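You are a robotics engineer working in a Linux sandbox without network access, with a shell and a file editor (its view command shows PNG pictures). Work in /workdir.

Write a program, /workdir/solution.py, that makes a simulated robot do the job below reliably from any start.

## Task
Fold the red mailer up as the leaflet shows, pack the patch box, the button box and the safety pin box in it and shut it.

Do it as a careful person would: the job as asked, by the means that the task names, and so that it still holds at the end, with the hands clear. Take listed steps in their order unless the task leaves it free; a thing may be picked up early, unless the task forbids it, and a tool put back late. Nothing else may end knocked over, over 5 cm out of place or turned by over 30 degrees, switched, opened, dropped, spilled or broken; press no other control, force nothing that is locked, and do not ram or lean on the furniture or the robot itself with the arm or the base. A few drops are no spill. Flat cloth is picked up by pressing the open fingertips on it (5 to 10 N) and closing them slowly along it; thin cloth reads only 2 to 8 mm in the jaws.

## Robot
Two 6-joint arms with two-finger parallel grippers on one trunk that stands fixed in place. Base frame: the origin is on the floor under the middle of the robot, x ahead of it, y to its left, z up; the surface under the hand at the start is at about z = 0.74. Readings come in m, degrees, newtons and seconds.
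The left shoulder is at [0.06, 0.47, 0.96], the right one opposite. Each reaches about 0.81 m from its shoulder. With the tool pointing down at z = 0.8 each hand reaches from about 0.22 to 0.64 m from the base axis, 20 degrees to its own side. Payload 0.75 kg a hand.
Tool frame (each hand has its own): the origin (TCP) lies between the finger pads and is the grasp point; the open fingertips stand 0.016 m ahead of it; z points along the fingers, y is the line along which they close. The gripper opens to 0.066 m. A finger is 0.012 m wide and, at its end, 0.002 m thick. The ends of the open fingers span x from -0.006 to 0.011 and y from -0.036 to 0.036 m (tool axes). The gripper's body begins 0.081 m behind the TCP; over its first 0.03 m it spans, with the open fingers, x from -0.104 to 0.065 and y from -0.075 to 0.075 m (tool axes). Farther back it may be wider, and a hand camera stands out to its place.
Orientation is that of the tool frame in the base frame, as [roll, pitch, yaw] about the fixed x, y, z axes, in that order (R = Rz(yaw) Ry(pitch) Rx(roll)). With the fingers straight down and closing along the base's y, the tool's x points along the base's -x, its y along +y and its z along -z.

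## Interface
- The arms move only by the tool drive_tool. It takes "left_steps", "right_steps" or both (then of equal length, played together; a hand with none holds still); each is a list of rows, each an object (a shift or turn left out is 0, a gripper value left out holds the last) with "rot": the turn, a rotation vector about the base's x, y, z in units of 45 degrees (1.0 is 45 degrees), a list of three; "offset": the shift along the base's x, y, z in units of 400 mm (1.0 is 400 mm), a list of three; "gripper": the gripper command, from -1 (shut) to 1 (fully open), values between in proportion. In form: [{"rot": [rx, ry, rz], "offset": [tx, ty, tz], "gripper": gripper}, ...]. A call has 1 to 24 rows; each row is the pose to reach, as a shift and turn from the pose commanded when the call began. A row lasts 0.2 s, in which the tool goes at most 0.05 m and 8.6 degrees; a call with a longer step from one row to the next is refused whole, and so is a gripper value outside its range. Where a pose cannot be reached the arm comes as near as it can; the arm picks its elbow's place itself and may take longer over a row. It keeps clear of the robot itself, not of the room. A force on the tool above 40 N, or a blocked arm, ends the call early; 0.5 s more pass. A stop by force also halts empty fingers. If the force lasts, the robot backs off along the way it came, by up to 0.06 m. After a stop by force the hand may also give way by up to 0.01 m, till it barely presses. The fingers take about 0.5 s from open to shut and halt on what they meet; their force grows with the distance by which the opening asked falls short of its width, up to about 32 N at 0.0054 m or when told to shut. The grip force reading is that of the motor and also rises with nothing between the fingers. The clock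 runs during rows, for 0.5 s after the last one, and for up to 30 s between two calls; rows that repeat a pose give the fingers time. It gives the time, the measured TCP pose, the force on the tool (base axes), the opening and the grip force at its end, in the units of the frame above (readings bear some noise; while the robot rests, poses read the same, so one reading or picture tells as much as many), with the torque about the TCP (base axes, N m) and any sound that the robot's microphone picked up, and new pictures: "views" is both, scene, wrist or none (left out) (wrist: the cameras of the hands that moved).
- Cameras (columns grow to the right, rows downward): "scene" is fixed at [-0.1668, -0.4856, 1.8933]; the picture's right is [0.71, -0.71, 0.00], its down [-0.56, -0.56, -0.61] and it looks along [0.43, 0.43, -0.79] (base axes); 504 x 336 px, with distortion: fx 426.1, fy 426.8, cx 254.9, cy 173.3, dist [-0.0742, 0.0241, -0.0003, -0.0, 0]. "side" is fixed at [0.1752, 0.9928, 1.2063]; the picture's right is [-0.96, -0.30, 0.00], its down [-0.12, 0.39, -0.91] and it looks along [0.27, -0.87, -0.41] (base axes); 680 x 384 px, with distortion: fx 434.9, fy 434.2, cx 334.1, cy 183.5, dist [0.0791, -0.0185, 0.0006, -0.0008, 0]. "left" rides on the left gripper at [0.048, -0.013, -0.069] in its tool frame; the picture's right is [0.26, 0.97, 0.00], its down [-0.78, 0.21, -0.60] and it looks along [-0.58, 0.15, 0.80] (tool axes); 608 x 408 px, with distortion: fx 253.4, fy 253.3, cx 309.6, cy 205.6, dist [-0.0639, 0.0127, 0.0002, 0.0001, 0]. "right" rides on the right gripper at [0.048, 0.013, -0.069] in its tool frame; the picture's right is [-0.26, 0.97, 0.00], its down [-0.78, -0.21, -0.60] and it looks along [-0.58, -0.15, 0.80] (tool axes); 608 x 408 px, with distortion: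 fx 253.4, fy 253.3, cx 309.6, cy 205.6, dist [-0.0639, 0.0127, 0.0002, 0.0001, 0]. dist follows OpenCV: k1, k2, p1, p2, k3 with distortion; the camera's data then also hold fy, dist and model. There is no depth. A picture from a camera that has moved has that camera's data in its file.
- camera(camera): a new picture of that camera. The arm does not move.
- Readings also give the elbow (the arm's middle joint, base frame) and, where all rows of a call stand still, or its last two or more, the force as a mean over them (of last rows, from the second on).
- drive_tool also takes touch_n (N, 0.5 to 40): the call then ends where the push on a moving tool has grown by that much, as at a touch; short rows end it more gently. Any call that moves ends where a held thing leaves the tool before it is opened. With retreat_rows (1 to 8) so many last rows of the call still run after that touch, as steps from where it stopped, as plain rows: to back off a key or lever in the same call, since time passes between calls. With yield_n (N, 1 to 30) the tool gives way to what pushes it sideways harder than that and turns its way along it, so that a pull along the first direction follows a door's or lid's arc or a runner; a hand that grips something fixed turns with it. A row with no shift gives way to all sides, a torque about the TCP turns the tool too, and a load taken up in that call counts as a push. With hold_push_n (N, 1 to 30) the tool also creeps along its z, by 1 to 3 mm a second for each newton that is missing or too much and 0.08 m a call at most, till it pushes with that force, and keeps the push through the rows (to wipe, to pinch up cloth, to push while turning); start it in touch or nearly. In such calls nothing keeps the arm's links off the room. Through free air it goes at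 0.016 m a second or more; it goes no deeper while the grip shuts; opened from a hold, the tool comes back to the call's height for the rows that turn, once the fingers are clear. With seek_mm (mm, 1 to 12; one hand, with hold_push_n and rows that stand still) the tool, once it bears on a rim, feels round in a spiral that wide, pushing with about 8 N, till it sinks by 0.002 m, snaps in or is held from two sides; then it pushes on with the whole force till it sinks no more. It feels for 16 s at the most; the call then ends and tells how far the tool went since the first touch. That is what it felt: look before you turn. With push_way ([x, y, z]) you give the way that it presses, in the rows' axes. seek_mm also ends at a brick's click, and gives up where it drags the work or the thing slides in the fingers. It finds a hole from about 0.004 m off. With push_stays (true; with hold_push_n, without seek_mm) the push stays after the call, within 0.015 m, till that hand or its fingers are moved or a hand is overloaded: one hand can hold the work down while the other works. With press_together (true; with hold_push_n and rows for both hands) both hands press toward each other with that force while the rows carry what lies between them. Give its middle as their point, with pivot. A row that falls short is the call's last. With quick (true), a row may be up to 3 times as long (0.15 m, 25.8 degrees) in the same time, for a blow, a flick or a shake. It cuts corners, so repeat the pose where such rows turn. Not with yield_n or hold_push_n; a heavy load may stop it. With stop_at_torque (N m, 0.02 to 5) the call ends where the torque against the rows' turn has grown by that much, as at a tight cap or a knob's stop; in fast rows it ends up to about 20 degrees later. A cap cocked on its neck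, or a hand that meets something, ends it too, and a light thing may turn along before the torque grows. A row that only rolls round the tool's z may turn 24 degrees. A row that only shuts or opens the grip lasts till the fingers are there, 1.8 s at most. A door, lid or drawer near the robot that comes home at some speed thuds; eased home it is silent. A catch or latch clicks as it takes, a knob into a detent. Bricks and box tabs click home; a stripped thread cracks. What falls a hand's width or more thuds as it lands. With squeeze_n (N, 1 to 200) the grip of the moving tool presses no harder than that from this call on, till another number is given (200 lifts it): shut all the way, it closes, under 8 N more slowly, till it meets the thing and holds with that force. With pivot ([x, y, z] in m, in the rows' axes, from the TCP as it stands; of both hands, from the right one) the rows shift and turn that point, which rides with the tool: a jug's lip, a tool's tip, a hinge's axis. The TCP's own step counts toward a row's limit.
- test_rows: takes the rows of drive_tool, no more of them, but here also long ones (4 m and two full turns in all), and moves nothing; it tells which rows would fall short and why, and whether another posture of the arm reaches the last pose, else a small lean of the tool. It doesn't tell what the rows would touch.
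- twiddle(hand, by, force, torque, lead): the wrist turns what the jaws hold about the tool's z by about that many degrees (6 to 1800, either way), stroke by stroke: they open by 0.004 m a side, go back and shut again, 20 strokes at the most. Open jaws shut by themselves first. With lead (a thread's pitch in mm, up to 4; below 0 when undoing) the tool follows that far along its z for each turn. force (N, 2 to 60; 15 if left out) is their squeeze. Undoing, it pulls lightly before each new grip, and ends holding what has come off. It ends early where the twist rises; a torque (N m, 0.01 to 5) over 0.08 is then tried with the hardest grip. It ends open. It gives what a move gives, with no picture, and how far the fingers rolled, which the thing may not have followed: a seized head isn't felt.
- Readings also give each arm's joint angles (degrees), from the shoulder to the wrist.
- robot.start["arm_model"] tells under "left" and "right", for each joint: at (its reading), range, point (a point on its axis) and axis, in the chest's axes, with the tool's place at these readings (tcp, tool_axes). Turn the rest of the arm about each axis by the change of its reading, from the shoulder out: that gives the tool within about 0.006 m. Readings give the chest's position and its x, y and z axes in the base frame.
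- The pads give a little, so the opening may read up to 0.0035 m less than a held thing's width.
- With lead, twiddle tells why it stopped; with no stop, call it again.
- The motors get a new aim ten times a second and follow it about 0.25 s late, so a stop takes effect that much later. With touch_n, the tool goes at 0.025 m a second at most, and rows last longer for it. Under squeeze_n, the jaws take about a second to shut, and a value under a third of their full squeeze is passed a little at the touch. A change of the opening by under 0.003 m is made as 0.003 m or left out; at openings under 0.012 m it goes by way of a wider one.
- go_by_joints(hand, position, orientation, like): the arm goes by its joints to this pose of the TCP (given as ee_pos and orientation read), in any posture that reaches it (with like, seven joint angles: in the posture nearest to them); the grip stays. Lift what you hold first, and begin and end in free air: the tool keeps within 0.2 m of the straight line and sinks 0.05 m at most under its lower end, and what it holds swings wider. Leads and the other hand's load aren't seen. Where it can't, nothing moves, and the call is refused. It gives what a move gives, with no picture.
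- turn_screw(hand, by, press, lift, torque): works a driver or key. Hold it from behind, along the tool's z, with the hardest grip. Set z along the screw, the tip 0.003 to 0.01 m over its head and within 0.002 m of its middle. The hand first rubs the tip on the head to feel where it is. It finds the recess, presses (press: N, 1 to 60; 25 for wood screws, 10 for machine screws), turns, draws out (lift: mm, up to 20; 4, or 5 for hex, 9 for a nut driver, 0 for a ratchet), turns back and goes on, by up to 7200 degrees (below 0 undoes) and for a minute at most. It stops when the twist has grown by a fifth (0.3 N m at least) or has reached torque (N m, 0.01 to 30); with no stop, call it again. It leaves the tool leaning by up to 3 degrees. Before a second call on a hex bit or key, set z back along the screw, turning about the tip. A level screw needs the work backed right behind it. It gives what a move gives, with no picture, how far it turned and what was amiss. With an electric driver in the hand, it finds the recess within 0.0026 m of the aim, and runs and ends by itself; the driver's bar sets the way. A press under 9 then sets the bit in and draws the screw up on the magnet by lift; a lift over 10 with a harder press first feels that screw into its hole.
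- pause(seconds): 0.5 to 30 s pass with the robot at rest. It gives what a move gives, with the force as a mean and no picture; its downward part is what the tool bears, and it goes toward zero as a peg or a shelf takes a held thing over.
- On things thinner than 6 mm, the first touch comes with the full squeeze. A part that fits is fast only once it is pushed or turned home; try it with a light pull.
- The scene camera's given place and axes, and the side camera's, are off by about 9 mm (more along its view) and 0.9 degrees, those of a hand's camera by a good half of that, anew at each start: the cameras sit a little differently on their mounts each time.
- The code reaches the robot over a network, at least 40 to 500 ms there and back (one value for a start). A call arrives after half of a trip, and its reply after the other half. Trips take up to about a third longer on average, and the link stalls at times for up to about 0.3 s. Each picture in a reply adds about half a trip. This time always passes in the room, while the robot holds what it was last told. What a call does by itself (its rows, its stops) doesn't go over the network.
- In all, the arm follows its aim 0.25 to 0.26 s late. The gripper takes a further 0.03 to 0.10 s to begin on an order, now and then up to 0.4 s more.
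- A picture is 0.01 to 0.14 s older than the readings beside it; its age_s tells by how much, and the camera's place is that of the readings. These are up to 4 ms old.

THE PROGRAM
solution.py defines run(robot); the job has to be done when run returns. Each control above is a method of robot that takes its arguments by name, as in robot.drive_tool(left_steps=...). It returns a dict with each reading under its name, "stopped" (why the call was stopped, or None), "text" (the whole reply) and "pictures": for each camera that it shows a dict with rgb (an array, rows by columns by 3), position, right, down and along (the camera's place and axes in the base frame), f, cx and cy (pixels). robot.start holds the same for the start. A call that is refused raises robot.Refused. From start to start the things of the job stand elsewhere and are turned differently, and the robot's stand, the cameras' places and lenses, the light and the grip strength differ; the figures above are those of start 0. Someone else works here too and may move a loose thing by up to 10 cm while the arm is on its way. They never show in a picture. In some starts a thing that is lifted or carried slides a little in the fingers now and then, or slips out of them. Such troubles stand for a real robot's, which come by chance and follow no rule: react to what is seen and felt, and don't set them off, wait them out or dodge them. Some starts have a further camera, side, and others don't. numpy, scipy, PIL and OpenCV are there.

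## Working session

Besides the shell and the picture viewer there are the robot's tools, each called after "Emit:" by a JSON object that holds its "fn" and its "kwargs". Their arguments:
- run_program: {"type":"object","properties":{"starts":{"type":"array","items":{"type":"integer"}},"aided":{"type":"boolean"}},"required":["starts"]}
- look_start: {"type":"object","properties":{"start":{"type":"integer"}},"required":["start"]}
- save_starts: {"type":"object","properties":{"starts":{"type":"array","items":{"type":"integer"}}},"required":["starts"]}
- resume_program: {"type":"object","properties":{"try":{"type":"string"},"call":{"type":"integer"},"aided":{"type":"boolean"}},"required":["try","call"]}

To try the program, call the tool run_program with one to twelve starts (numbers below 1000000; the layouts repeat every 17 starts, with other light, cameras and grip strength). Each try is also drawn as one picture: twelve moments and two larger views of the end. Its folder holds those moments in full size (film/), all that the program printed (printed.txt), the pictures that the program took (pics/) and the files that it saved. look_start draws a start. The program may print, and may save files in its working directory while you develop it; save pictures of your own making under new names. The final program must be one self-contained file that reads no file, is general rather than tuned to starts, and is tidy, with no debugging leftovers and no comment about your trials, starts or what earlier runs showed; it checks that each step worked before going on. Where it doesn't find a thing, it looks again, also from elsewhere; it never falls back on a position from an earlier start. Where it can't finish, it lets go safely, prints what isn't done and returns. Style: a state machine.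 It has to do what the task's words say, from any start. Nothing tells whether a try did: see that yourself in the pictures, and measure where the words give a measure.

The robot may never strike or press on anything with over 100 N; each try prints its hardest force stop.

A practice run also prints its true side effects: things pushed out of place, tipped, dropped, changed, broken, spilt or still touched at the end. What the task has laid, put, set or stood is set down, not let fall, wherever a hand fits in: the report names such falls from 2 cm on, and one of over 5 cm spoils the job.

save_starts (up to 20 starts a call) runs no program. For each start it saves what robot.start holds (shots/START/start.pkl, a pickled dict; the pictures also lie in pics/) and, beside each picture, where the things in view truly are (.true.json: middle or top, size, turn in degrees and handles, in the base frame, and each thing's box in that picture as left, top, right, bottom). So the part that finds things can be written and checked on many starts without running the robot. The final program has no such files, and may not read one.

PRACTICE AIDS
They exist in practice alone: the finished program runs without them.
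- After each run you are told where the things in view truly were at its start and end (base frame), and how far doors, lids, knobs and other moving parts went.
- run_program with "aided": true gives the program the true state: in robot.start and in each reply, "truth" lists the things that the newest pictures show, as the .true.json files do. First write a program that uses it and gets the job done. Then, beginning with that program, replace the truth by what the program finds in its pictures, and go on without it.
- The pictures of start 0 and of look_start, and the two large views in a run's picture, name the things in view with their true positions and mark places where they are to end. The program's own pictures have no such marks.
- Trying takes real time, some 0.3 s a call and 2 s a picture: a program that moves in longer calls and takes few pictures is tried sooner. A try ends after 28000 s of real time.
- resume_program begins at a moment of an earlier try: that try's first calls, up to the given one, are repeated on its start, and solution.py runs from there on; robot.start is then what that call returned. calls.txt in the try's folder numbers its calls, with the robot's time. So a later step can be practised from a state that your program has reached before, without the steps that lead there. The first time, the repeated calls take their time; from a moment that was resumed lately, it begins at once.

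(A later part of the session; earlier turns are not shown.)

Emit:
{"fn": "run_program", "kwargs": {"starts": [54,55,56,57,58,59,60,61,62,63,64,65]}}

```text
start 54: the program ran to its end; ended at 1390 s after 723 calls; force stops 0; side effects: none; picture: runs/071_start54/film.png
truly, at the start (base frame, m): red mailer middle [0.415, 0.36, 0.741], turned -83.0 degrees; patch box middle [0.443, -0.029, 0.748], turned -79.0 degrees; red mailer inside top [0.419, 0.36, 0.743], turned -83.0 degrees; button box middle [0.324, -0.013, 0.748], turned -103.0 degrees; safety pin box middle [0.529, -0.011, 0.748], turned -102.0 degrees; red mailer front wall middle [0.321, 0.348, 0.741], turned to 0.0 degrees (shut 90.0, open 0.0); red mailer right inner wall middle [0.441, 0.147, 0.741], turned to 0.0 degrees (shut 90.0, open 0.0); red mailer right front ear middle [0.336, 0.228, 0.741], turned to -0.0 degrees (shut 90.0, open 0.0); red mailer left front ear middle [0.307, 0.469, 0.741], turned to -0.0 degrees (shut 90.0, open 0.0); red mailer right outer wall middle [0.431, 0.226, 0.741], turned to -0.0 degrees (shut 90.0, open 0.0); red mailer left outer wall middle [0.399, 0.494, 0.741], turned to -0.0 degrees (shut 90.0, open 0.0); red mailer back wall middle [0.51, 0.371, 0.741], turned to -0.0 degrees (shut 90.0, open 0.0); red mailer right wall top middle [0.436, 0.186, 0.741], turned to 0.0 degrees (shut 90.0, open 0.0); red mailer left wall top middle [0.394, 0.533, 0.741], turned to 0.0 degrees (shut 90.0, open 0.0); red mailer right back ear middle [0.523, 0.25, 0.741], turned to 0.0 degrees (shut 90.0, open 0.0); red mailer left back ear middle [0.494, 0.491, 0.741], turned to 0.0 degrees (shut 90.0, open 0.0)
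truly, at the end (base frame, m): red mailer middle [0.381, 0.01, 0.741], turned -87.0 degrees; patch box middle [0.382, 0.06, 0.751], turned 2.0 degrees; red mailer inside top [0.385, 0.01, 0.743], turned -87.0 degrees; button box middle [0.384, -0.046, 0.751], turned 4.0 degrees; safety pin box middle [0.385, 0.004, 0.751], turned -177.0 degrees; red mailer left wall top middle [0.376, 0.105, 0.815], turned to 89.9 degrees (shut 90.0, open 0.0); red mailer right wall top middle [0.386, -0.085, 0.815], turned to 89.7 degrees (shut 90.0, open 0.0); red mailer left outer wall middle [0.376, 0.108, 0.778], turned to 89.6 degrees (shut 90.0, open 0.0); red mailer left front ear middle [0.343, 0.103, 0.777], turned to 89.5 degrees (shut 90.0, open 0.0); red mailer left inner wall middle [0.376, 0.101, 0.779], turned to 89.5 degrees (shut 90.0, open 0.0); red mailer left lid wing middle [0.378, 0.096, 0.785], turned to 91.5 degrees (shut 90.0, open 0.0); red mailer left back ear middle [0.408, 0.106, 0.776], turned to 89.5 degrees (shut 90.0, open 0.0); red mailer right front ear middle [0.353, -0.087, 0.777], turned to 89.5 degrees (shut 90.0, open 0.0); red mailer right outer wall middle [0.386, -0.089, 0.778], turned to 89.6 degrees (shut 90.0, open 0.0); red mailer right inner wall middle [0.386, -0.081, 0.779], turned to 89.7 degrees (shut 90.0, open 0.0); red mailer right lid wing middle [0.387, -0.077, 0.785], turned to 90.4 degrees (shut 90.0, open 0.0)
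truly, parts that move: red mailer front wall turns from 90 (shut) to 0 (open) degrees: 0 at the start, 0 to 149.8 on the way, 89.4 at the end; red mailer right inner wall turns from 90 (shut) to 0 (open) degrees: 0 at the start, 0 to 110.2 on the way, 89.7 at the end; red mailer right front ear turns from 90 (shut) to 0 (open) degrees: -0 at the start, -33.7 to 151.7 on the way, 89.5 at the end; red mailer left front ear turns from 90 (shut) to 0 (open) degrees: -0 at the start, -33.7 to 149.5 on the way, 89.5 at the end; red mailer right outer wall turns from 90 (shut) to 0 (open) degrees: -0 at the start, -1.2 to 90.3 on the way, 89.6 at the end; red mailer left outer wall turns from 90 (shut) to 0 (open) degrees: -0 at the start, -0.5 to 90.3 on the way, 89.6 at the end; red mailer back wall turns from 90 (shut) to 0 (open) degrees: -0 at the start, -0 to 91 on the way, 91 at the end; red mailer right wall top turns from 90 (shut) to 0 (open) degrees: 0 at the start, -0.2 to 97.1 on the way, 89.7 at the end

start 55: the program ran to its end; ended at 1444 s after 805 calls; force stops 0; side effects: none; picture: runs/071_start55/film.png
truly, at the start (base frame, m): red mailer middle [0.417, 0.328, 0.741], turned -88.0 degrees; patch box middle [0.432, 0.001, 0.748], turned -98.0 degrees; red mailer inside top [0.421, 0.328, 0.743], turned -88.0 degrees; button box middle [0.331, 0.015, 0.748], turned -93.0 degrees; safety pin box middle [0.525, 0.01, 0.748], turned -97.0 degrees; red mailer right inner wall middle [0.424, 0.114, 0.741], turned to 0.0 degrees (shut 90.0, open 0.0); red mailer front wall middle [0.322, 0.324, 0.741], turned to 0.0 degrees (shut 90.0, open 0.0); red mailer right front ear middle [0.327, 0.203, 0.741], turned to -0.0 degrees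 (shut 90.0, open 0.0); red mailer right wall top middle [0.423, 0.153, 0.741], turned to 0.0 degrees (shut 90.0, open 0.0); red mailer right outer wall middle [0.422, 0.193, 0.741], turned to -0.0 degrees (shut 90.0, open 0.0); red mailer left front ear middle [0.319, 0.446, 0.741], turned to -0.0 degrees (shut 90.0, open 0.0); red mailer left outer wall middle [0.412, 0.462, 0.741], turned to -0.0 degrees (shut 90.0, open 0.0); red mailer back wall middle [0.513, 0.331, 0.741], turned to -0.0 degrees (shut 90.0, open 0.0); red mailer right back ear middle [0.515, 0.209, 0.741], turned to 0.0 degrees (shut 90.0, open 0.0); red mailer left wall top middle [0.411, 0.502, 0.741], turned to 0.0 degrees (shut 90.0, open 0.0); red mailer left back ear middle [0.507, 0.452, 0.741], turned to 0.0 degrees (shut 90.0, open 0.0)
truly, at the end (base frame, m): red mailer middle [0.377, 0.005, 0.741], turned -89.0 degrees; patch box middle [0.382, 0.056, 0.751], turned -1.0 degrees; red mailer inside top [0.381, 0.005, 0.743], turned -89.0 degrees; button box middle [0.383, -0.052, 0.751], turned 2.0 degrees; safety pin box middle [0.382, -0.002, 0.751], turned -179.0 degrees; red mailer left wall top middle [0.375, 0.1, 0.815], turned to 90.3 degrees (shut 90.0, open 0.0); red mailer right wall top middle [0.379, -0.09, 0.815], turned to 90.0 degrees (shut 90.0, open 0.0); red mailer left front ear middle [0.343, 0.099, 0.777], turned to 89.5 degrees (shut 90.0, open 0.0); red mailer left outer wall middle [0.375, 0.103, 0.778], turned to 89.6 degrees (shut 90.0, open 0.0); red mailer left inner wall middle [0.376, 0.096, 0.779], turned to 89.1 degrees (shut 90.0, open 0.0); red mailer left lid wing middle [0.377, 0.091, 0.785], turned to 91.9 degrees (shut 90.0, open 0.0); red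 mailer left back ear middle [0.407, 0.101, 0.776], turned to 89.5 degrees (shut 90.0, open 0.0); red mailer right front ear middle [0.346, -0.091, 0.777], turned to 89.5 degrees (shut 90.0, open 0.0); red mailer right outer wall middle [0.379, -0.094, 0.778], turned to 89.6 degrees (shut 90.0, open 0.0); red mailer right inner wall middle [0.379, -0.086, 0.779], turned to 89.4 degrees (shut 90.0, open 0.0); red mailer right lid wing middle [0.38, -0.081, 0.785], turned to 91.6 degrees (shut 90.0, open 0.0)
truly, parts that move: red mailer right inner wall turns from 90 (shut) to 0 (open) degrees: 0 at the start, 0 to 108 on the way, 89.4 at the end; red mailer front wall turns from 90 (shut) to 0 (open) degrees: 0 at the start, 0 to 147.6 on the way, 89.4 at the end; red mailer right front ear turns from 90 (shut) to 0 (open) degrees: -0 at the start, -26.6 to 151.5 on the way, 89.5 at the end; red mailer right wall top turns from 90 (shut) to 0 (open) degrees: 0 at the start, -0.2 to 98.9 on the way, 90 at the end; red mailer right outer wall turns from 90 (shut) to 0 (open) degrees: -0 at the start, -1.9 to 90.3 on the way, 89.6 at the end; red mailer left front ear turns from 90 (shut) to 0 (open) degrees: -0 at the start, -26.6 to 149.6 on the way, 89.5 at the end; red mailer left outer wall turns from 90 (shut) to 0 (open) degrees: -0 at the start, -0.3 to 90 on the way, 89.6 at the end; red mailer back wall turns from 90 (shut) to 0 (open) degrees: -0 at the start, -0 to 90.8 on the way, 90.8 at the end

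start 56: the program ran to its end; ended at 1298 s after 699 calls; force stops 0; side effects: none; picture: runs/071_start56/film.png
truly, at the start (base frame, m): red mailer middle [0.37, 0.303, 0.741], turned -89.0 degrees; patch box middle [0.396, -0.042, 0.748], turned -95.0 degrees; red mailer inside top [0.374, 0.303, 0.743], turned -89.0 degrees; button box middle [0.279, -0.043, 0.748], turned -105.0 degrees; safety pin box middle [0.475, -0.032, 0.748], turned -94.0 degrees; red mailer front wall middle [0.274, 0.302, 0.741], turned to 0.0 degrees (shut 90.0, open 0.0); red mailer left front ear middle [0.274, 0.424, 0.741], turned to -0.0 degrees (shut 90.0, open 0.0); red mailer left outer wall middle [0.368, 0.438, 0.741], turned to -0.0 degrees (shut 90.0, open 0.0); red mailer left wall top middle [0.368, 0.478, 0.741], turned to 0.0 degrees (shut 90.0, open 0.0); red mailer right inner wall middle [0.372, 0.089, 0.741], turned to 0.0 degrees (shut 90.0, open 0.0); red mailer back wall middle [0.465, 0.304, 0.741], turned to -0.0 degrees (shut 90.0, open 0.0); red mailer left back ear middle [0.462, 0.426, 0.741], turned to 0.0 degrees (shut 90.0, open 0.0); red mailer right front ear middle [0.277, 0.181, 0.741], turned to -0.0 degrees (shut 90.0, open 0.0); red mailer left inner wall middle [0.367, 0.518, 0.741], turned to 0.0 degrees (shut 90.0, open 0.0); red mailer right outer wall middle [0.371, 0.168, 0.741], turned to -0.0 degrees (shut 90.0, open 0.0); red mailer right wall top middle [0.371, 0.129, 0.741], turned to 0.0 degrees (shut 90.0, open 0.0)
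truly, at the end (base frame, m): red mailer middle [0.379, 0.007, 0.741], turned -89.0 degrees; patch box middle [0.381, 0.059, 0.751], turned 1.0 degrees; red mailer inside top [0.383, 0.008, 0.743], turned -89.0 degrees; button box middle [0.382, -0.05, 0.751], turned 2.0 degrees; safety pin box middle [0.383, 0.003, 0.751], turned 2.0 degrees; red mailer left wall top middle [0.377, 0.103, 0.814], turned to 90.5 degrees (shut 90.0, open 0.0); red mailer right wall top middle [0.381, -0.088, 0.814], turned to 90.5 degrees (shut 90.0, open 0.0); red mailer left front ear middle [0.344, 0.102, 0.777], turned to 89.5 degrees (shut 90.0, open 0.0); red mailer left outer wall middle [0.377, 0.106, 0.778], turned to 89.6 degrees (shut 90.0, open 0.0); red mailer left lid wing middle [0.379, 0.095, 0.785], turned to 89.8 degrees (shut 90.0, open 0.0); red mailer left inner wall middle [0.377, 0.099, 0.778], turned to 88.9 degrees (shut 90.0, open 0.0); red mailer right front ear middle [0.348, -0.088, 0.777], turned to 89.5 degrees (shut 90.0, open 0.0); red mailer left back ear middle [0.409, 0.103, 0.776], turned to 89.5 degrees (shut 90.0, open 0.0); red mailer right outer wall middle [0.381, -0.091, 0.778], turned to 89.6 degrees (shut 90.0, open 0.0); red mailer right lid wing middle [0.383, -0.08, 0.785], turned to 89.3 degrees (shut 90.0, open 0.0); red mailer right inner wall middle [0.381, -0.084, 0.778], turned to 89.0 degrees (shut 90.0, open 0.0)
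truly, parts that move: red mailer front wall turns from 90 (shut) to 0 (open) degrees: 0 at the start, 0 to 150.3 on the way, 89.4 at the end; red mailer left front ear turns from 90 (shut) to 0 (open) degrees: -0 at the start, -35.7 to 151.4 on the way, 89.5 at the end; red mailer left outer wall turns from 90 (shut) to 0 (open) degrees: -0 at the start, -0.5 to 90.2 on the way, 89.6 at the end; red mailer left wall top turns from 90 (shut) to 0 (open) degrees: 0 at the start, 0 to 99.5 on the way, 90.5 at the end; red mailer right inner wall turns from 90 (shut) to 0 (open) degrees: 0 at the start, 0 to 107.8 on the way, 89 at the end; red mailer back wall turns from 90 (shut) to 0 (open) degrees: -0 at the start, -0 to 90.9 on the way, 90.9 at the end; red mailer left back ear turns from 90 (shut) to 0 (open) degrees: 0 at the start, -27.8 to 152.3 on the way, 89.5 at the end; red mailer right front ear turns from 90 (shut) to 0 (open) degrees: -0 at the start, -35.7 to 153.2 on the way, 89.5 at the end

start 57: the program ran to its end; ended at 1418 s after 701 calls; force stops 0; side effects: none; picture: runs/071_start57/film.png
truly, at the start (base frame, m): red mailer middle [0.418, 0.246, 0.741], turned -86.0 degrees; patch box middle [0.431, -0.123, 0.748], turned -113.0 degrees; red mailer inside top [0.422, 0.246, 0.743], turned -86.0 degrees; button box middle [0.327, -0.075, 0.748], turned -95.0 degrees; safety pin box middle [0.54, -0.121, 0.748], turned -98.0 degrees; red mailer right inner wall middle [0.434, 0.032, 0.741], turned to 0.0 degrees (shut 90.0, open 0.0); red mailer right wall top middle [0.431, 0.071, 0.741], turned to 0.0 degrees (shut 90.0, open 0.0); red mailer right front ear middle [0.333, 0.118, 0.741], turned to -0.0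 degrees (shut 90.0, open 0.0); red mailer right outer wall middle [0.428, 0.111, 0.741], turned to -0.0 degrees (shut 90.0, open 0.0); red mailer front wall middle [0.323, 0.239, 0.741], turned to 0.0 degrees (shut 90.0, open 0.0); red mailer right back ear middle [0.521, 0.131, 0.741], turned to 0.0 degrees (shut 90.0, open 0.0); red mailer left front ear middle [0.315, 0.36, 0.741], turned to -0.0 degrees (shut 90.0, open 0.0); red mailer back wall middle [0.514, 0.253, 0.741], turned to -0.0 degrees (shut 90.0, open 0.0); red mailer left outer wall middle [0.408, 0.38, 0.741], turned to -0.0 degrees (shut 90.0, open 0.0); red mailer right lid wing middle [0.615, 0.145, 0.741], turned to 0.0 degrees (shut 90.0, open 0.0); red mailer left wall top middle [0.405, 0.42, 0.741], turned to 0.0 degrees (shut 90.0, open 0.0)
truly, at the end (base frame, m): red mailer middle [0.372, 0.008, 0.741], turned -89.0 degrees; patch box middle [0.377, 0.059, 0.751], turned 0.0 degrees; red mailer inside top [0.376, 0.008, 0.743], turned -89.0 degrees; button box middle [0.373, -0.05, 0.751], turned 2.0 degrees; safety pin box middle [0.378, 0.003, 0.751], turned 1.0 degrees; red mailer left wall top middle [0.37, 0.103, 0.815], turned to 88.5 degrees (shut 90.0, open 0.0); red mailer right wall top middle [0.373, -0.088, 0.815], turned to 90.2 degrees (shut 90.0, open 0.0); red mailer left front ear middle [0.337, 0.102, 0.777], turned to 89.5 degrees (shut 90.0, open 0.0); red mailer left outer wall middle [0.37, 0.106, 0.778], turned to 89.6 degrees (shut 90.0, open 0.0); tea towel middle [0.452, 0.651, 0.76], its own corners [[0.495, 0.638, 0.741], [0.531, 0.758, 0.742], [0.454, 0.738, 0.742], [0.337, 0.594, 0.741]], 24% lying open; red mailer left inner wall middle [0.37, 0.099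, 0.779], turned to 90.9 degrees (shut 90.0, open 0.0); red mailer left lid wing middle [0.372, 0.094, 0.785], turned to 90.3 degrees (shut 90.0, open 0.0); red mailer right front ear middle [0.341, -0.088, 0.777], turned to 89.6 degrees (shut 90.0, open 0.0); red mailer left back ear middle [0.402, 0.103, 0.776], turned to 89.5 degrees (shut 90.0, open 0.0); red mailer right outer wall middle [0.374, -0.091, 0.778], turned to 89.6 degrees (shut 90.0, open 0.0); red mailer right inner wall middle [0.373, -0.084, 0.779], turned to 89.2 degrees (shut 90.0, open 0.0)
truly, parts that move: red mailer right inner wall turns from 90 (shut) to 0 (open) degrees: 0 at the start, 0 to 110.1 on the way, 89.2 at the end; red mailer right wall top turns from 90 (shut) to 0 (open) degrees: 0 at the start, -0.2 to 99.1 on the way, 90.2 at the end; red mailer right front ear turns from 90 (shut) to 0 (open) degrees: -0 at the start, -27.6 to 154 on the way, 89.6 at the end; red mailer right outer wall turns from 90 (shut) to 0 (open) degrees: -0 at the start, -2.1 to 90.3 on the way, 89.6 at the end; red mailer front wall turns from 90 (shut) to 0 (open) degrees: 0 at the start, 0 to 147.9 on the way, 89.3 at the end; red mailer right back ear turns from 90 (shut) to 0 (open) degrees: 0 at the start, -21.6 to 153 on the way, 89.5 at the end; red mailer left front ear turns from 90 (shut) to 0 (open) degrees: -0 at the start, -27.6 to 150.7 on the way, 89.5 at the end; red mailer back wall turns from 90 (shut) to 0 (open) degrees: -0 at the start, -0 to 91 on the way, 91 at the end

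start 58: the program ran to its end; ended at 1644 s after 743 calls; force stops 0; side effects: none; picture: runs/071_start58/film.png
truly, at the start (base frame, m): red mailer middle [0.415, 0.293, 0.741], turned -85.0 degrees; patch box middle [0.455, -0.036, 0.748], turned -94.0 degrees; red mailer inside top [0.419, 0.293, 0.743], turned -85.0 degrees; button box middle [0.345, -0.072, 0.748], turned -85.0 degrees; safety pin box middle [0.531, -0.058, 0.748], turned -77.0 degrees; red mailer front wall middle [0.32, 0.284, 0.741], turned to 0.0 degrees (shut 90.0, open 0.0); red mailer back wall middle [0.51, 0.301, 0.741], turned to -0.0 degrees (shut 90.0, open 0.0); red mailer right outer wall middle [0.427, 0.158, 0.741], turned to -0.0 degrees (shut 90.0, open 0.0); red mailer right front ear middle [0.332, 0.163, 0.741], turned to -0.0 degrees (shut 90.0, open 0.0); red mailer right back ear middle [0.52, 0.18, 0.741], turned to 0.0 degrees (shut 90.0, open 0.0); red mailer right wall top middle [0.431, 0.118, 0.741], turned to 0.0 degrees (shut 90.0, open 0.0); red mailer left outer wall middle [0.403, 0.427, 0.741], turned to -0.0 degrees (shut 90.0, open 0.0); red mailer left front ear middle [0.31, 0.405, 0.741], turned to -0.0 degrees (shut 90.0, open 0.0); red mailer left back ear middle [0.498, 0.422, 0.741], turned to 0.0 degrees (shut 90.0, open 0.0); red mailer right inner wall middle [0.435, 0.079, 0.741], turned to 0.0 degrees (shut 90.0, open 0.0); red mailer left wall top middle [0.399, 0.467, 0.741], turned to 0.0 degrees (shut 90.0, open 0.0)
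truly, at the end (base frame, m): red mailer middle [0.375, 0.012, 0.741], turned -90.0 degrees; patch box middle [0.382, 0.063, 0.751], turned -1.0 degrees; red mailer inside top [0.379, 0.012, 0.743], turned -90.0 degrees; button box middle [0.379, -0.048, 0.751], turned 2.0 degrees; safety pin box middle [0.379, 0.005, 0.751], turned 0.0 degrees; red mailer left wall top middle [0.374, 0.107, 0.815], turned to 88.4 degrees (shut 90.0, open 0.0); red mailer left front ear middle [0.341, 0.107, 0.777], turned to 89.5 degrees (shut 90.0, open 0.0); red mailer right wall top middle [0.375, -0.083, 0.815], turned to 90.1 degrees (shut 90.0, open 0.0); red mailer left outer wall middle [0.374, 0.11, 0.778], turned to 89.6 degrees (shut 90.0, open 0.0); red mailer left inner wall middle [0.374, 0.103, 0.779], turned to 91.1 degrees (shut 90.0, open 0.0); red mailer left lid wing middle [0.376, 0.097, 0.785], turned to 93.0 degrees (shut 90.0, open 0.0); red mailer left back ear middle [0.406, 0.107, 0.776], turned to 89.5 degrees (shut 90.0, open 0.0); red mailer right front ear middle [0.342, -0.083, 0.777], turned to 89.5 degrees (shut 90.0, open 0.0); red mailer right outer wall middle [0.375, -0.087, 0.778], turned to 89.6 degrees (shut 90.0, open 0.0); red mailer right inner wall middle [0.375, -0.08, 0.779], turned to 89.4 degrees (shut 90.0, open 0.0); red mailer right lid wing middle [0.377, -0.075, 0.785], turned to 91.3 degrees (shut 90.0, open 0.0)
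truly, parts that move: red mailer front wall turns from 90 (shut) to 0 (open) degrees: 0 at the start, 0 to 148.4 on the way, 89.4 at the end; red mailer back wall turns from 90 (shut) to 0 (open) degrees: -0 at the start, -0 to 90.9 on the way, 90.9 at the end; red mailer right outer wall turns from 90 (shut) to 0 (open) degrees: -0 at the start, -2.3 to 90.3 on the way, 89.6 at the end; red mailer right front ear turns from 90 (shut) to 0 (open) degrees: -0 at the start, -27.8 to 150.6 on the way, 89.5 at the end; red mailer right back ear turns from 90 (shut) to 0 (open) degrees: 0 at the start, -27.8 to 153.9 on the way, 89.5 at the end; red mailer right wall top turns from 90 (shut) to 0 (open) degrees: 0 at the start, -0.2 to 99 on the way, 90.1 at the end; red mailer left outer wall turns from 90 (shut) to 0 (open) degrees: -0 at the start, -0.6 to 90.3 on the way, 89.6 at the end; red mailer left front ear turns from 90 (shut) to 0 (open) degrees: -0 at the start, -27.8 to 151.6 on the way, 89.5 at the end

start 59: the program ran to its end; ended at 1422 s after 738 calls; force stops 0; side effects: none; picture: runs/071_start59/film.png
truly, at the start (base frame, m): red mailer middle [0.378, 0.315, 0.741], turned -83.0 degrees; patch box middle [0.373, -0.034, 0.748], turned -100.0 degrees; red mailer inside top [0.382, 0.316, 0.743], turned -83.0 degrees; button box middle [0.276, -0.061, 0.748], turned -75.0 degrees; safety pin box middle [0.496, -0.06, 0.748], turned -72.0 degrees; red mailer back wall middle [0.473, 0.326, 0.741], turned to -0.0 degrees (shut 90.0, open 0.0); red mailer front wall middle [0.284, 0.304, 0.741], turned to 0.0 degrees (shut 90.0, open 0.0); red mailer right inner wall middle [0.403, 0.102, 0.741], turned to 0.0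 degrees (shut 90.0, open 0.0); red mailer left outer wall middle [0.363, 0.449, 0.741], turned to -0.0 degrees (shut 90.0, open 0.0); red mailer right outer wall middle [0.394, 0.181, 0.741], turned to -0.0 degrees (shut 90.0, open 0.0); red mailer left back ear middle [0.458, 0.447, 0.741], turned to 0.0 degrees (shut 90.0, open 0.0); red mailer right wall top middle [0.399, 0.141, 0.741], turned to 0.0 degrees (shut 90.0, open 0.0); red mailer left front ear middle [0.271, 0.425, 0.741], turned to -0.0 degrees (shut 90.0, open 0.0); red mailer right back ear middle [0.486, 0.205, 0.741], turned to 0.0 degrees (shut 90.0, open 0.0); red mailer right front ear middle [0.299, 0.183, 0.741], turned to -0.0 degrees (shut 90.0, open 0.0); red mailer left wall top middle [0.358, 0.489, 0.741], turned to 0.0 degrees (shut 90.0, open 0.0)
truly, at the end (base frame, m): red mailer middle [0.373, 0.013, 0.741], turned -89.0 degrees; patch box middle [0.377, 0.064, 0.751], turned 1.0 degrees; red mailer inside top [0.377, 0.013, 0.743], turned -89.0 degrees; button box middle [0.379, -0.046, 0.751], turned 3.0 degrees; safety pin box middle [0.376, 0.007, 0.751], turned 2.0 degrees; red mailer left wall top middle [0.371, 0.108, 0.815], turned to 88.5 degrees (shut 90.0, open 0.0); red mailer left front ear middle [0.338, 0.107, 0.777], turned to 89.5 degrees (shut 90.0, open 0.0); red mailer left outer wall middle [0.371, 0.111, 0.778], turned to 89.6 degrees (shut 90.0, open 0.0); red mailer right wall top middle [0.375, -0.082, 0.815], turned to 90.1 degrees (shut 90.0, open 0.0); red mailer left inner wall middle [0.371, 0.104, 0.779], turned to 91.0 degrees (shut 90.0, open 0.0); red mailer left lid wing middle [0.373, 0.099, 0.785], turned to 91.3 degrees (shut 90.0, open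 0.0); red mailer left back ear middle [0.403, 0.109, 0.776], turned to 89.5 degrees (shut 90.0, open 0.0); red mailer right front ear middle [0.342, -0.083, 0.777], turned to 89.6 degrees (shut 90.0, open 0.0); red mailer right outer wall middle [0.375, -0.086, 0.778], turned to 89.6 degrees (shut 90.0, open 0.0); red mailer right lid wing middle [0.376, -0.074, 0.785], turned to 89.3 degrees (shut 90.0, open 0.0); red mailer right inner wall middle [0.375, -0.078, 0.779], turned to 89.4 degrees (shut 90.0, open 0.0)
truly, parts that move: red mailer back wall turns from 90 (shut) to 0 (open) degrees: -0 at the start, -0 to 91 on the way, 91 at the end; red mailer front wall turns from 90 (shut) to 0 (open) degrees: 0 at the start, 0 to 149.1 on the way, 89.3 at the end; red mailer right inner wall turns from 90 (shut) to 0 (open) degrees: 0 at the start, 0 to 109.8 on the way, 89.4 at the end; red mailer left outer wall turns from 90 (shut) to 0 (open) degrees: -0 at the start, -0.7 to 90.3 on the way, 89.6 at the end; red mailer right outer wall turns from 90 (shut) to 0 (open) degrees: -0 at the start, -3.2 to 90.3 on the way, 89.6 at the end; red mailer left back ear turns from 90 (shut) to 0 (open) degrees: 0 at the start, -27.8 to 152.8 on the way, 89.5 at the end; red mailer right wall top turns from 90 (shut) to 0 (open) degrees: 0 at the start, -0.3 to 99.2 on the way, 90.1 at the end; red mailer left front ear turns from 90 (shut) to 0 (open) degrees: -0 at the start, -30.7 to 147.9 on the way, 89.5 at the end

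start 60: the program ran to its end; ended at 1356 s after 738 calls; force stops 0; side effects: none; picture: runs/071_start60/film.png
truly, at the start (base frame, m): red mailer middle [0.377, 0.286, 0.741], turned -84.0 degrees; patch box middle [0.401, -0.105, 0.748], turned -94.0 degrees; red mailer inside top [0.381, 0.286, 0.743], turned -84.0 degrees; button box middle [0.282, -0.034, 0.748], turned -76.0 degrees; safety pin box middle [0.476, -0.042, 0.748], turned -85.0 degrees; red mailer right inner wall middle [0.399, 0.073, 0.741], turned to 0.0 degrees (shut 90.0, open 0.0); red mailer right wall top middle [0.395, 0.112, 0.741], turned to 0.0 degrees (shut 90.0, open 0.0); red mailer right outer wall middle [0.391, 0.151, 0.741], turned to -0.0 degrees (shut 90.0, open 0.0); red mailer right front ear middle [0.296, 0.155, 0.741], turned to -0.0 degrees (shut 90.0, open 0.0); red mailer right back ear middle [0.483, 0.175, 0.741], turned to 0.0 degrees (shut 90.0, open 0.0); red mailer front wall middle [0.283, 0.276, 0.741], turned to 0.0 degrees (shut 90.0, open 0.0); red mailer back wall middle [0.472, 0.295, 0.741], turned to -0.0 degrees (shut 90.0, open 0.0); red mailer left front ear middle [0.271, 0.397, 0.741], turned to -0.0 degrees (shut 90.0, open 0.0); mailer leaflet middle [0.704, -0.123, 0.873], turned -91.0 degrees; red mailer right lid wing middle [0.577, 0.191, 0.741], turned to 0.0 degrees (shut 90.0, open 0.0); red mailer left outer wall middle [0.363, 0.42, 0.741], turned to -0.0 degrees (shut 90.0, open 0.0)
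truly, at the end (base frame, m): red mailer middle [0.377, 0.01, 0.741], turned -88.0 degrees; patch box middle [0.376, 0.061, 0.751], turned 1.0 degrees; red mailer inside top [0.381, 0.01, 0.743], turned -88.0 degrees; button box middle [0.386, -0.049, 0.751], turned 3.0 degrees; safety pin box middle [0.379, 0.004, 0.751], turned 1.0 degrees; red mailer left wall top middle [0.374, 0.105, 0.815], turned to 88.7 degrees (shut 90.0, open 0.0); red mailer right wall top middle [0.38, -0.085, 0.815], turned to 89.5 degrees (shut 90.0, open 0.0); red mailer left front ear middle [0.341, 0.104, 0.777], turned to 89.5 degrees (shut 90.0, open 0.0); red mailer left outer wall middle [0.374, 0.109, 0.778], turned to 89.6 degrees (shut 90.0, open 0.0); red mailer left lid wing middle [0.376, 0.097, 0.785], turned to 90.0 degrees (shut 90.0, open 0.0); red mailer left inner wall middle [0.374, 0.102, 0.779], turned to 90.7 degrees (shut 90.0, open 0.0); red mailer left back ear middle [0.406, 0.106, 0.776], turned to 89.5 degrees (shut 90.0, open 0.0); red mailer right front ear middle [0.347, -0.086, 0.777], turned to 89.5 degrees (shut 90.0, open 0.0); red mailer right outer wall middle [0.38, -0.088, 0.778], turned to 89.6 degrees (shut 90.0, open 0.0); red mailer right inner wall middle [0.38, -0.081, 0.779], turned to 89.9 degrees (shut 90.0, open 0.0); red mailer right lid wing middle [0.381, -0.077, 0.785], turned to 90.2 degrees (shut 90.0, open 0.0)
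truly, parts that move: red mailer right inner wall turns from 90 (shut) to 0 (open) degrees: 0 at the start, 0 to 109.7 on the way, 89.9 at the end; red mailer right wall top turns from 90 (shut) to 0 (open) degrees: 0 at the start, -0.2 to 98.8 on the way, 89.5 at the end; red mailer right outer wall turns from 90 (shut) to 0 (open) degrees: -0 at the start, -2.7 to 90.3 on the way, 89.6 at the end; red mailer right front ear turns from 90 (shut) to 0 (open) degrees: -0 at the start, -33.2 to 152.8 on the way, 89.5 at the end; red mailer right back ear turns from 90 (shut) to 0 (open) degrees: 0 at the start, -21.9 to 154.9 on the way, 89.5 at the end; red mailer front wall turns from 90 (shut) to 0 (open) degrees: 0 at the start, 0 to 149.7 on the way, 89.4 at the end; red mailer back wall turns from 90 (shut) to 0 (open) degrees: -0 at the start, -0 to 91 on the way, 91 at the end; red mailer left front ear turns from 90 (shut) to 0 (open) degrees: -0 at the start, -33.2 to 150.2 on the way, 89.5 at the end

start 61: the program ran to its end; ended at 1576 s after 719 calls; force stops 0; side effects: none; picture: runs/071_start61/film.png
truly, at the start (base frame, m): red mailer middle [0.422, 0.262, 0.741], turned -85.0 degrees; patch box middle [0.42, -0.115, 0.748], turned -75.0 degrees; red mailer inside top [0.426, 0.262, 0.743], turned -85.0 degrees; button box middle [0.332, -0.127, 0.748], turned -79.0 degrees; safety pin box middle [0.519, -0.101, 0.748], turned -88.0 degrees; red mailer right inner wall middle [0.439, 0.048, 0.741], turned to 0.0 degrees (shut 90.0, open 0.0); red mailer right wall top middle [0.436, 0.088, 0.741], turned to 0.0 degrees (shut 90.0, open 0.0); red mailer right front ear middle [0.338, 0.133, 0.741], turned to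 -0.0 degrees (shut 90.0, open 0.0); red mailer right outer wall middle [0.433, 0.127, 0.741], turned to -0.0 degrees (shut 90.0, open 0.0); red mailer front wall middle [0.327, 0.254, 0.741], turned to 0.0 degrees (shut 90.0, open 0.0); red mailer right back ear middle [0.526, 0.148, 0.741], turned to 0.0 degrees (shut 90.0, open 0.0); red mailer left front ear middle [0.319, 0.375, 0.741], turned to -0.0 degrees (shut 90.0, open 0.0); red mailer back wall middle [0.518, 0.27, 0.741], turned to -0.0 degrees (shut 90.0, open 0.0); red mailer left outer wall middle [0.412, 0.396, 0.741], turned to -0.0 degrees (shut 90.0, open 0.0); mailer leaflet middle [0.736, -0.171, 0.873], turned -97.0 degrees; red mailer left wall top middle [0.408, 0.436, 0.741], turned to 0.0 degrees (shut 90.0, open 0.0)
truly, at the end (base frame, m): red mailer middle [0.375, 0.007, 0.741], turned -89.0 degrees; patch box middle [0.382, 0.057, 0.751], turned 1.0 degrees; red mailer inside top [0.379, 0.007, 0.743], turned -89.0 degrees; button box middle [0.388, -0.05, 0.751], turned 5.0 degrees; safety pin box middle [0.38, -0.001, 0.751], turned 1.0 degrees; red mailer left wall top middle [0.372, 0.102, 0.814], turned to 90.6 degrees (shut 90.0, open 0.0); red mailer right wall top middle [0.377, -0.089, 0.815], turned to 89.6 degrees (shut 90.0, open 0.0); red mailer left front ear middle [0.34, 0.101, 0.777], turned to 89.5 degrees (shut 90.0, open 0.0); red mailer left outer wall middle [0.372, 0.105, 0.778], turned to 89.6 degrees (shut 90.0, open 0.0); red mailer left inner wall middle [0.373, 0.098, 0.778], turned to 88.8 degrees (shut 90.0, open 0.0); red mailer left lid wing middle [0.374, 0.092, 0.785], turned to 92.5 degrees (shut 90.0, open 0.0); tea towel middle [0.452, 0.651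, 0.76], its own corners [[0.495, 0.638, 0.741], [0.531, 0.758, 0.742], [0.454, 0.738, 0.742], [0.337, 0.594, 0.741]], 24% lying open; red mailer left back ear middle [0.404, 0.102, 0.776], turned to 89.5 degrees (shut 90.0, open 0.0); red mailer right front ear middle [0.344, -0.089, 0.777], turned to 89.8 degrees (shut 90.0, open 0.0); red mailer right outer wall middle [0.377, -0.092, 0.778], turned to 89.6 degrees (shut 90.0, open 0.0); red mailer right inner wall middle [0.377, -0.085, 0.779], turned to 89.9 degrees (shut 90.0, open 0.0)
truly, parts that move: red mailer right inner wall turns from 90 (shut) to 0 (open) degrees: 0 at the start, 0 to 108.6 on the way, 89.9 at the end; red mailer right wall top turns from 90 (shut) to 0 (open) degrees: 0 at the start, -0.1 to 96.6 on the way, 89.6 at the end; red mailer right front ear turns from 90 (shut) to 0 (open) degrees: -0 at the start, -31 to 159.7 on the way, 89.8 at the end; red mailer right outer wall turns from 90 (shut) to 0 (open) degrees: -0 at the start, -2.9 to 90.3 on the way, 89.6 at the end; red mailer front wall turns from 90 (shut) to 0 (open) degrees: 0 at the start, 0 to 149.2 on the way, 89.4 at the end; red mailer right back ear turns from 90 (shut) to 0 (open) degrees: 0 at the start, -20.1 to 153 on the way, 89.5 at the end; red mailer left front ear turns from 90 (shut) to 0 (open) degrees: -0 at the start, -31 to 150.6 on the way, 89.5 at the end; red mailer back wall turns from 90 (shut) to 0 (open) degrees: -0 at the start, -0 to 90.9 on the way, 90.9 at the end

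start 62: the program ran to its end; ended at 1445 s after 710 calls; force stops 0; side effects: none; picture: runs/071_start62/film.png
truly, at the start (base frame, m): red mailer middle [0.377, 0.277, 0.741], turned -85.0 degrees; patch box middle [0.401, -0.068, 0.748], turned -86.0 degrees; red mailer inside top [0.381, 0.278, 0.743], turned -85.0 degrees; button box middle [0.298, -0.078, 0.748], turned -118.0 degrees; safety pin box middle [0.477, -0.031, 0.748], turned -96.0 degrees; red mailer front wall middle [0.282, 0.269, 0.741], turned to 0.0 degrees (shut 90.0, open 0.0); red mailer right inner wall middle [0.396, 0.064, 0.741], turned to 0.0 degrees (shut 90.0, open 0.0); red mailer left front ear middle [0.273, 0.39, 0.741], turned to -0.0 degrees (shut 90.0, open 0.0); red mailer left outer wall middle [0.365, 0.412, 0.741], turned to -0.0 degrees (shut 90.0, open 0.0); red mailer back wall middle [0.472, 0.286, 0.741], turned to -0.0 degrees (shut 90.0, open 0.0); red mailer right wall top middle [0.392, 0.103, 0.741], turned to 0.0 degrees (shut 90.0, open 0.0); red mailer right front ear middle [0.294, 0.148, 0.741], turned to -0.0 degrees (shut 90.0, open 0.0); red mailer right outer wall middle [0.389, 0.143, 0.741], turned to -0.0 degrees (shut 90.0, open 0.0); red mailer left wall top middle [0.362, 0.451, 0.741], turned to 0.0 degrees (shut 90.0, open 0.0); red mailer left back ear middle [0.46, 0.406, 0.741], turned to 0.0 degrees (shut 90.0, open 0.0); red mailer right back ear middle [0.482, 0.165, 0.741], turned to 0.0 degrees (shut 90.0, open 0.0)
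truly, at the end (base frame, m): red mailer middle [0.384, 0.007, 0.741], turned -90.0 degrees; patch box middle [0.385, 0.057, 0.751], turned -1.0 degrees; red mailer inside top [0.388, 0.007, 0.743], turned -90.0 degrees; button box middle [0.387, -0.053, 0.751], turned 2.0 degrees; safety pin box middle [0.387, 0.001, 0.751], turned 1.0 degrees; red mailer left wall top middle [0.383, 0.102, 0.815], turned to 89.2 degrees (shut 90.0, open 0.0); red mailer right wall top middle [0.384, -0.089, 0.815], turned to 90.2 degrees (shut 90.0, open 0.0); red mailer left front ear middle [0.35, 0.101, 0.777], turned to 89.5 degrees (shut 90.0, open 0.0); red mailer left outer wall middle [0.383, 0.105, 0.778], turned to 89.6 degrees (shut 90.0, open 0.0); red mailer left inner wall middle [0.383, 0.098, 0.779], turned to 90.2 degrees (shut 90.0, open 0.0); red mailer left lid wing middle [0.385, 0.093, 0.785], turned to 92.0 degrees (shut 90.0, open 0.0); red mailer right front ear middle [0.351, -0.089, 0.777], turned to 89.5 degrees (shut 90.0, open 0.0); red mailer left back ear middle [0.415, 0.102, 0.776], turned to 89.5 degrees (shut 90.0, open 0.0); red mailer right outer wall middle [0.384, -0.092, 0.778], turned to 89.6 degrees (shut 90.0, open 0.0); red mailer right inner wall middle [0.384, -0.085, 0.779], turned to 89.2 degrees (shut 90.0, open 0.0); red mailer right lid wing middle [0.386, -0.08, 0.785], turned to 90.6 degrees (shut 90.0, open 0.0)
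truly, parts that move: red mailer front wall turns from 90 (shut) to 0 (open) degrees: 0 at the start, 0 to 148.5 on the way, 89.4 at the end; red mailer right inner wall turns from 90 (shut) to 0 (open) degrees: 0 at the start, 0 to 109.5 on the way, 89.2 at the end; red mailer left front ear turns from 90 (shut) to 0 (open) degrees: -0 at the start, -28 to 149.2 on the way, 89.5 at the end; red mailer left outer wall turns from 90 (shut) to 0 (open) degrees: -0 at the start, -0.5 to 90.3 on the way, 89.6 at the end; red mailer back wall turns from 90 (shut) to 0 (open) degrees: -0 at the start, -0 to 90.8 on the way, 90.8 at the end; red mailer right wall top turns from 90 (shut) to 0 (open) degrees: 0 at the start, -0.2 to 99.1 on the way, 90.2 at the end; red mailer right front ear turns from 90 (shut) to 0 (open) degrees: -0 at the start, -28 to 151.6 on the way, 89.5 at the end; red mailer right outer wall turns from 90 (shut) to 0 (open) degrees: -0 at the start, -1.7 to 90.3 on the way, 89.6 at the end

start 63: the program ran to its end; ended at 1503 s after 715 calls; force stops 0; side effects: none; picture: runs/071_start63/film.png
truly, at the start (base frame, m): red mailer middle [0.419, 0.298, 0.741], turned -86.0 degrees; patch box middle [0.413, -0.07, 0.748], turned -100.0 degrees; red mailer inside top [0.423, 0.298, 0.743], turned -86.0 degrees; button box middle [0.334, -0.038, 0.748], turned -101.0 degrees; safety pin box middle [0.511, -0.074, 0.748], turned -81.0 degrees; red mailer front wall middle [0.324, 0.291, 0.741], turned to 0.0 degrees (shut 90.0, open 0.0); red mailer right outer wall middle [0.428, 0.163, 0.741], turned to -0.0 degrees (shut 90.0, open 0.0); red mailer right front ear middle [0.334, 0.17, 0.741], turned to -0.0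 degrees (shut 90.0, open 0.0); red mailer back wall middle [0.514, 0.305, 0.741], turned to -0.0 degrees (shut 90.0, open 0.0); red mailer right wall top middle [0.431, 0.123, 0.741], turned to 0.0 degrees (shut 90.0, open 0.0); red mailer right back ear middle [0.521, 0.183, 0.741], turned to 0.0 degrees (shut 90.0, open 0.0); red mailer left outer wall middle [0.409, 0.432, 0.741], turned to -0.0 degrees (shut 90.0, open 0.0); red mailer left front ear middle [0.316, 0.412, 0.741], turned to -0.0 degrees (shut 90.0, open 0.0); red mailer right inner wall middle [0.434, 0.084, 0.741], turned to 0.0 degrees (shut 90.0, open 0.0); red mailer left back ear middle [0.504, 0.426, 0.741], turned to 0.0 degrees (shut 90.0, open 0.0); red mailer left wall top middle [0.406, 0.472, 0.741], turned to 0.0 degrees (shut 90.0, open 0.0)
truly, at the end (base frame, m): red mailer middle [0.367, 0.01, 0.741], turned -90.0 degrees; patch box middle [0.373, 0.061, 0.751], turned -1.0 degrees; red mailer inside top [0.371, 0.01, 0.743], turned -90.0 degrees; button box middle [0.372, -0.05, 0.751], turned 2.0 degrees; safety pin box middle [0.371, 0.003, 0.751], turned -180.0 degrees; red mailer left wall top middle [0.367, 0.105, 0.815], turned to 89.6 degrees (shut 90.0, open 0.0); red mailer left front ear middle [0.334, 0.105, 0.777], turned to 89.5 degrees (shut 90.0, open 0.0); red mailer left outer wall middle [0.367, 0.108, 0.778], turned to 89.6 degrees (shut 90.0, open 0.0); red mailer right wall top middle [0.368, -0.085, 0.815], turned to 89.5 degrees (shut 90.0, open 0.0); red mailer left inner wall middle [0.367, 0.101, 0.779], turned to 89.9 degrees (shut 90.0, open 0.0); red mailer left lid wing middle [0.368, 0.096, 0.785], turned to 92.5 degrees (shut 90.0, open 0.0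); red mailer left back ear middle [0.398, 0.105, 0.776], turned to 89.5 degrees (shut 90.0, open 0.0); red mailer right front ear middle [0.335, -0.085, 0.777], turned to 89.6 degrees (shut 90.0, open 0.0); red mailer right outer wall middle [0.368, -0.089, 0.778], turned to 89.6 degrees (shut 90.0, open 0.0); red mailer right inner wall middle [0.368, -0.082, 0.779], turned to 89.9 degrees (shut 90.0, open 0.0); red mailer right lid wing middle [0.369, -0.077, 0.785], turned to 91.0 degrees (shut 90.0, open 0.0)
truly, parts that move: red mailer front wall turns from 90 (shut) to 0 (open) degrees: 0 at the start, 0 to 149.1 on the way, 89.4 at the end; red mailer right outer wall turns from 90 (shut) to 0 (open) degrees: -0 at the start, -0.9 to 90.3 on the way, 89.6 at the end; red mailer right front ear turns from 90 (shut) to 0 (open) degrees: -0 at the start, -30.7 to 154.2 on the way, 89.6 at the end; red mailer back wall turns from 90 (shut) to 0 (open) degrees: -0 at the start, -0 to 90.9 on the way, 90.9 at the end; red mailer right wall top turns from 90 (shut) to 0 (open) degrees: 0 at the start, -0.1 to 98.7 on the way, 89.5 at the end; red mailer right back ear turns from 90 (shut) to 0 (open) degrees: 0 at the start, -24.9 to 154.7 on the way, 89.5 at the end; red mailer left outer wall turns from 90 (shut) to 0 (open) degrees: -0 at the start, -0.4 to 90.3 on the way, 89.6 at the end; red mailer left front ear turns from 90 (shut) to 0 (open) degrees: -0 at the start, -30.7 to 150.4 on the way, 89.5 at the end

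start 64: the program ran to its end; ended at 1610 s after 751 calls; force stops 0; side effects: none; picture: runs/071_start64/film.png
truly, at the start (base frame, m): red mailer middle [0.425, 0.293, 0.741], turned -77.0 degrees; patch box middle [0.415, -0.044, 0.748], turned -91.0 degrees; red mailer inside top [0.429, 0.294, 0.743], turned -77.0 degrees; button box middle [0.345, -0.085, 0.748], turned -82.0 degrees; safety pin box middle [0.497, -0.052, 0.748], turned -58.0 degrees; red mailer right inner wall middle [0.474, 0.084, 0.741], turned to 0.0 degrees (shut 90.0, open 0.0); red mailer right front ear middle [0.362, 0.153, 0.741], turned to -0.0 degrees (shut 90.0, open 0.0); red mailer right wall top middle [0.465, 0.123, 0.741], turned to 0.0 degrees (shut 90.0, open 0.0); red mailer right outer wall middle [0.456, 0.161, 0.741], turned to -0.0 degrees (shut 90.0, open 0.0); red mailer front wall middle [0.333, 0.271, 0.741], turned to 0.0 degrees (shut 90.0, open 0.0); red mailer left front ear middle [0.306, 0.389, 0.741], turned to -0.0 degrees (shut 90.0, open 0.0); red mailer right back ear middle [0.545, 0.196, 0.741], turned to 0.0 degrees (shut 90.0, open 0.0); red mailer left outer wall middle [0.394, 0.424, 0.741], turned to -0.0 degrees (shut 90.0, open 0.0)
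truly, at the end (base frame, m): red mailer middle [0.376, 0.005, 0.741], turned -90.0 degrees; patch box middle [0.377, 0.056, 0.751], turned 0.0 degrees; red mailer inside top [0.38, 0.005, 0.743], turned -90.0 degrees; button box middle [0.378, -0.051, 0.751], turned 0.0 degrees; safety pin box middle [0.379, 0.002, 0.751], turned -180.0 degrees; red mailer left wall top middle [0.375, 0.1, 0.815], turned to 89.8 degrees (shut 90.0, open 0.0); red mailer right wall top middle [0.376, -0.09, 0.815], turned to 88.7 degrees (shut 90.0, open 0.0); red mailer left front ear middle [0.343, 0.1, 0.777], turned to 89.5 degrees (shut 90.0, open 0.0); red mailer left outer wall middle [0.375, 0.103, 0.778], turned to 89.6 degrees (shut 90.0, open 0.0); red mailer left inner wall middle [0.375, 0.096, 0.779], turned to 89.7 degrees (shut 90.0, open 0.0); red mailer left lid wing middle [0.377, 0.091, 0.785], turned to 92.0 degrees (shut 90.0, open 0.0); red mailer left back ear middle [0.407, 0.1, 0.776], turned to 89.5 degrees (shut 90.0, open 0.0); red mailer right front ear middle [0.343, -0.09, 0.777], turned to 89.5 degrees (shut 90.0, open 0.0); red mailer right outer wall middle [0.376, -0.094, 0.778], turned to 89.6 degrees (shut 90.0, open 0.0); red mailer right inner wall middle [0.376, -0.087, 0.779], turned to 90.7 degrees (shut 90.0, open 0.0); red mailer right lid wing middle [0.378, -0.081, 0.785], turned to 91.3 degrees (shut 90.0, open 0.0)
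truly, parts that move: red mailer right inner wall turns from 90 (shut) to 0 (open) degrees: 0 at the start, 0 to 110.2 on the way, 90.7 at the end; red mailer right front ear turns from 90 (shut) to 0 (open) degrees: -0 at the start, -33.5 to 156.6 on the way, 89.5 at the end; red mailer right wall top turns from 90 (shut) to 0 (open) degrees: 0 at the start, -0.2 to 98.2 on the way, 88.7 at the end; red mailer right outer wall turns from 90 (shut) to 0 (open) degrees: -0 at the start, -1.8 to 90.3 on the way, 89.6 at the end; red mailer front wall turns from 90 (shut) to 0 (open) degrees: 0 at the start, 0 to 149.8 on the way, 89.4 at the end; red mailer left front ear turns from 90 (shut) to 0 (open) degrees: -0 at the start, -33.5 to 151.3 on the way, 89.5 at the end; red mailer right back ear turns from 90 (shut) to 0 (open) degrees: 0 at the start, -26.3 to 153.2 on the way, 89.5 at the end; red mailer left outer wall turns from 90 (shut) to 0 (open) degrees: -0 at the start, -1.2 to 90.2 on the way, 89.6 at the end

start 65: the program ran to its end; ended at 1490 s after 740 calls; force stops 0; side effects: none; picture: runs/071_start65/film.png
truly, at the start (base frame, m): red mailer middle [0.422, 0.334, 0.741], turned -86.0 degrees; patch box middle [0.443, -0.014, 0.748], turned -81.0 degrees; red mailer inside top [0.426, 0.334, 0.743], turned -86.0 degrees; button box middle [0.343, 0.015, 0.748], turned -70.0 degrees; safety pin box middle [0.543, 0.005, 0.748], turned -116.0 degrees; red mailer right inner wall middle [0.436, 0.12, 0.741], turned to 0.0 degrees (shut 90.0, open 0.0); red mailer front wall middle [0.327, 0.327, 0.741], turned to 0.0 degrees (shut 90.0, open 0.0); red mailer right wall top middle [0.434, 0.159, 0.741], turned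 to 0.0 degrees (shut 90.0, open 0.0); red mailer left front ear middle [0.319, 0.448, 0.741], turned to -0.0 degrees (shut 90.0, open 0.0); red mailer left outer wall middle [0.412, 0.468, 0.741], turned to -0.0 degrees (shut 90.0, open 0.0); red mailer back wall middle [0.517, 0.34, 0.741], turned to -0.0 degrees (shut 90.0, open 0.0); red mailer right front ear middle [0.336, 0.206, 0.741], turned to -0.0 degrees (shut 90.0, open 0.0); red mailer right outer wall middle [0.431, 0.199, 0.741], turned to -0.0 degrees (shut 90.0, open 0.0); red mailer left wall top middle [0.41, 0.508, 0.741], turned to 0.0 degrees (shut 90.0, open 0.0); red mailer left back ear middle [0.507, 0.461, 0.741], turned to 0.0 degrees (shut 90.0, open 0.0); red mailer right back ear middle [0.524, 0.219, 0.741], turned to 0.0 degrees (shut 90.0, open 0.0)
truly, at the end (base frame, m): red mailer middle [0.378, 0.007, 0.741], turned -87.0 degrees; patch box middle [0.379, 0.058, 0.751], turned 2.0 degrees; red mailer inside top [0.382, 0.007, 0.743], turned -87.0 degrees; button box middle [0.384, -0.05, 0.751], turned 4.0 degrees; safety pin box middle [0.383, 0.003, 0.751], turned 3.0 degrees; red mailer left wall top middle [0.372, 0.102, 0.815], turned to 89.6 degrees (shut 90.0, open 0.0); red mailer right wall top middle [0.383, -0.088, 0.814], turned to 90.9 degrees (shut 90.0, open 0.0); red mailer left outer wall middle [0.372, 0.105, 0.778], turned to 89.6 degrees (shut 90.0, open 0.0); red mailer left front ear middle [0.34, 0.1, 0.777], turned to 89.5 degrees (shut 90.0, open 0.0); red mailer right front ear middle [0.351, -0.09, 0.777], turned to 89.5 degrees (shut 90.0, open 0.0); red mailer right outer wall middle [0.384, -0.091, 0.778], turned to 89.6 degrees (shut 90.0, open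 0.0); red mailer left inner wall middle [0.373, 0.098, 0.779], turned to 89.8 degrees (shut 90.0, open 0.0); red mailer left lid wing middle [0.374, 0.093, 0.785], turned to 92.0 degrees (shut 90.0, open 0.0); red mailer right inner wall middle [0.383, -0.084, 0.778], turned to 88.5 degrees (shut 90.0, open 0.0); red mailer right lid wing middle [0.385, -0.079, 0.785], turned to 91.5 degrees (shut 90.0, open 0.0); red mailer left back ear middle [0.404, 0.104, 0.776], turned to 89.5 degrees (shut 90.0, open 0.0)
truly, parts that move: red mailer right inner wall turns from 90 (shut) to 0 (open) degrees: 0 at the start, 0 to 110.1 on the way, 88.5 at the end; red mailer front wall turns from 90 (shut) to 0 (open) degrees: 0 at the start, 0 to 148.6 on the way, 89.3 at the end; red mailer right wall top turns from 90 (shut) to 0 (open) degrees: 0 at the start, -0.2 to 98.9 on the way, 90.9 at the end; red mailer left front ear turns from 90 (shut) to 0 (open) degrees: -0 at the start, -28.5 to 150.8 on the way, 89.5 at the end; red mailer left outer wall turns from 90 (shut) to 0 (open) degrees: -0 at the start, -0.4 to 90.3 on the way, 89.6 at the end; red mailer back wall turns from 90 (shut) to 0 (open) degrees: -0 at the start, -0 to 91 on the way, 91 at the end; red mailer right front ear turns from 90 (shut) to 0 (open) degrees: -0 at the start, -28.5 to 155.2 on the way, 89.5 at the end; red mailer right outer wall turns from 90 (shut) to 0 (open) degrees: -0 at the start, -1.7 to 90.4 on the way, 89.6 at the end
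```

```bash
cd /workdir && cp solution.py old/final_071.py && for d in runs/071_start*; do echo "== $d: $(cat $d/printed.txt | head -5)"; done; ls runs/071_start54 runs/071_start54/film
```

```text
== runs/071_start54: 
== runs/071_start55: 
== runs/071_start56: 
== runs/071_start57: 
== runs/071_start58: 
== runs/071_start59: 
== runs/071_start60: 
== runs/071_start61: 
== runs/071_start62: 
== runs/071_start63: 
== runs/071_start64: 
== runs/071_start65: 
runs/071_start54:
calls.txt
film
film.png
pics
printed.txt
solution.py

runs/071_start54/film:
00_0s.png
01_79s.png
02_225s.png
03_354s.png
04_537s.png
05_698s.png
06_840s.png
07_980s.png
08_1126s.png
09_1213s.png
10_1308s.png
11_1390s.png
```

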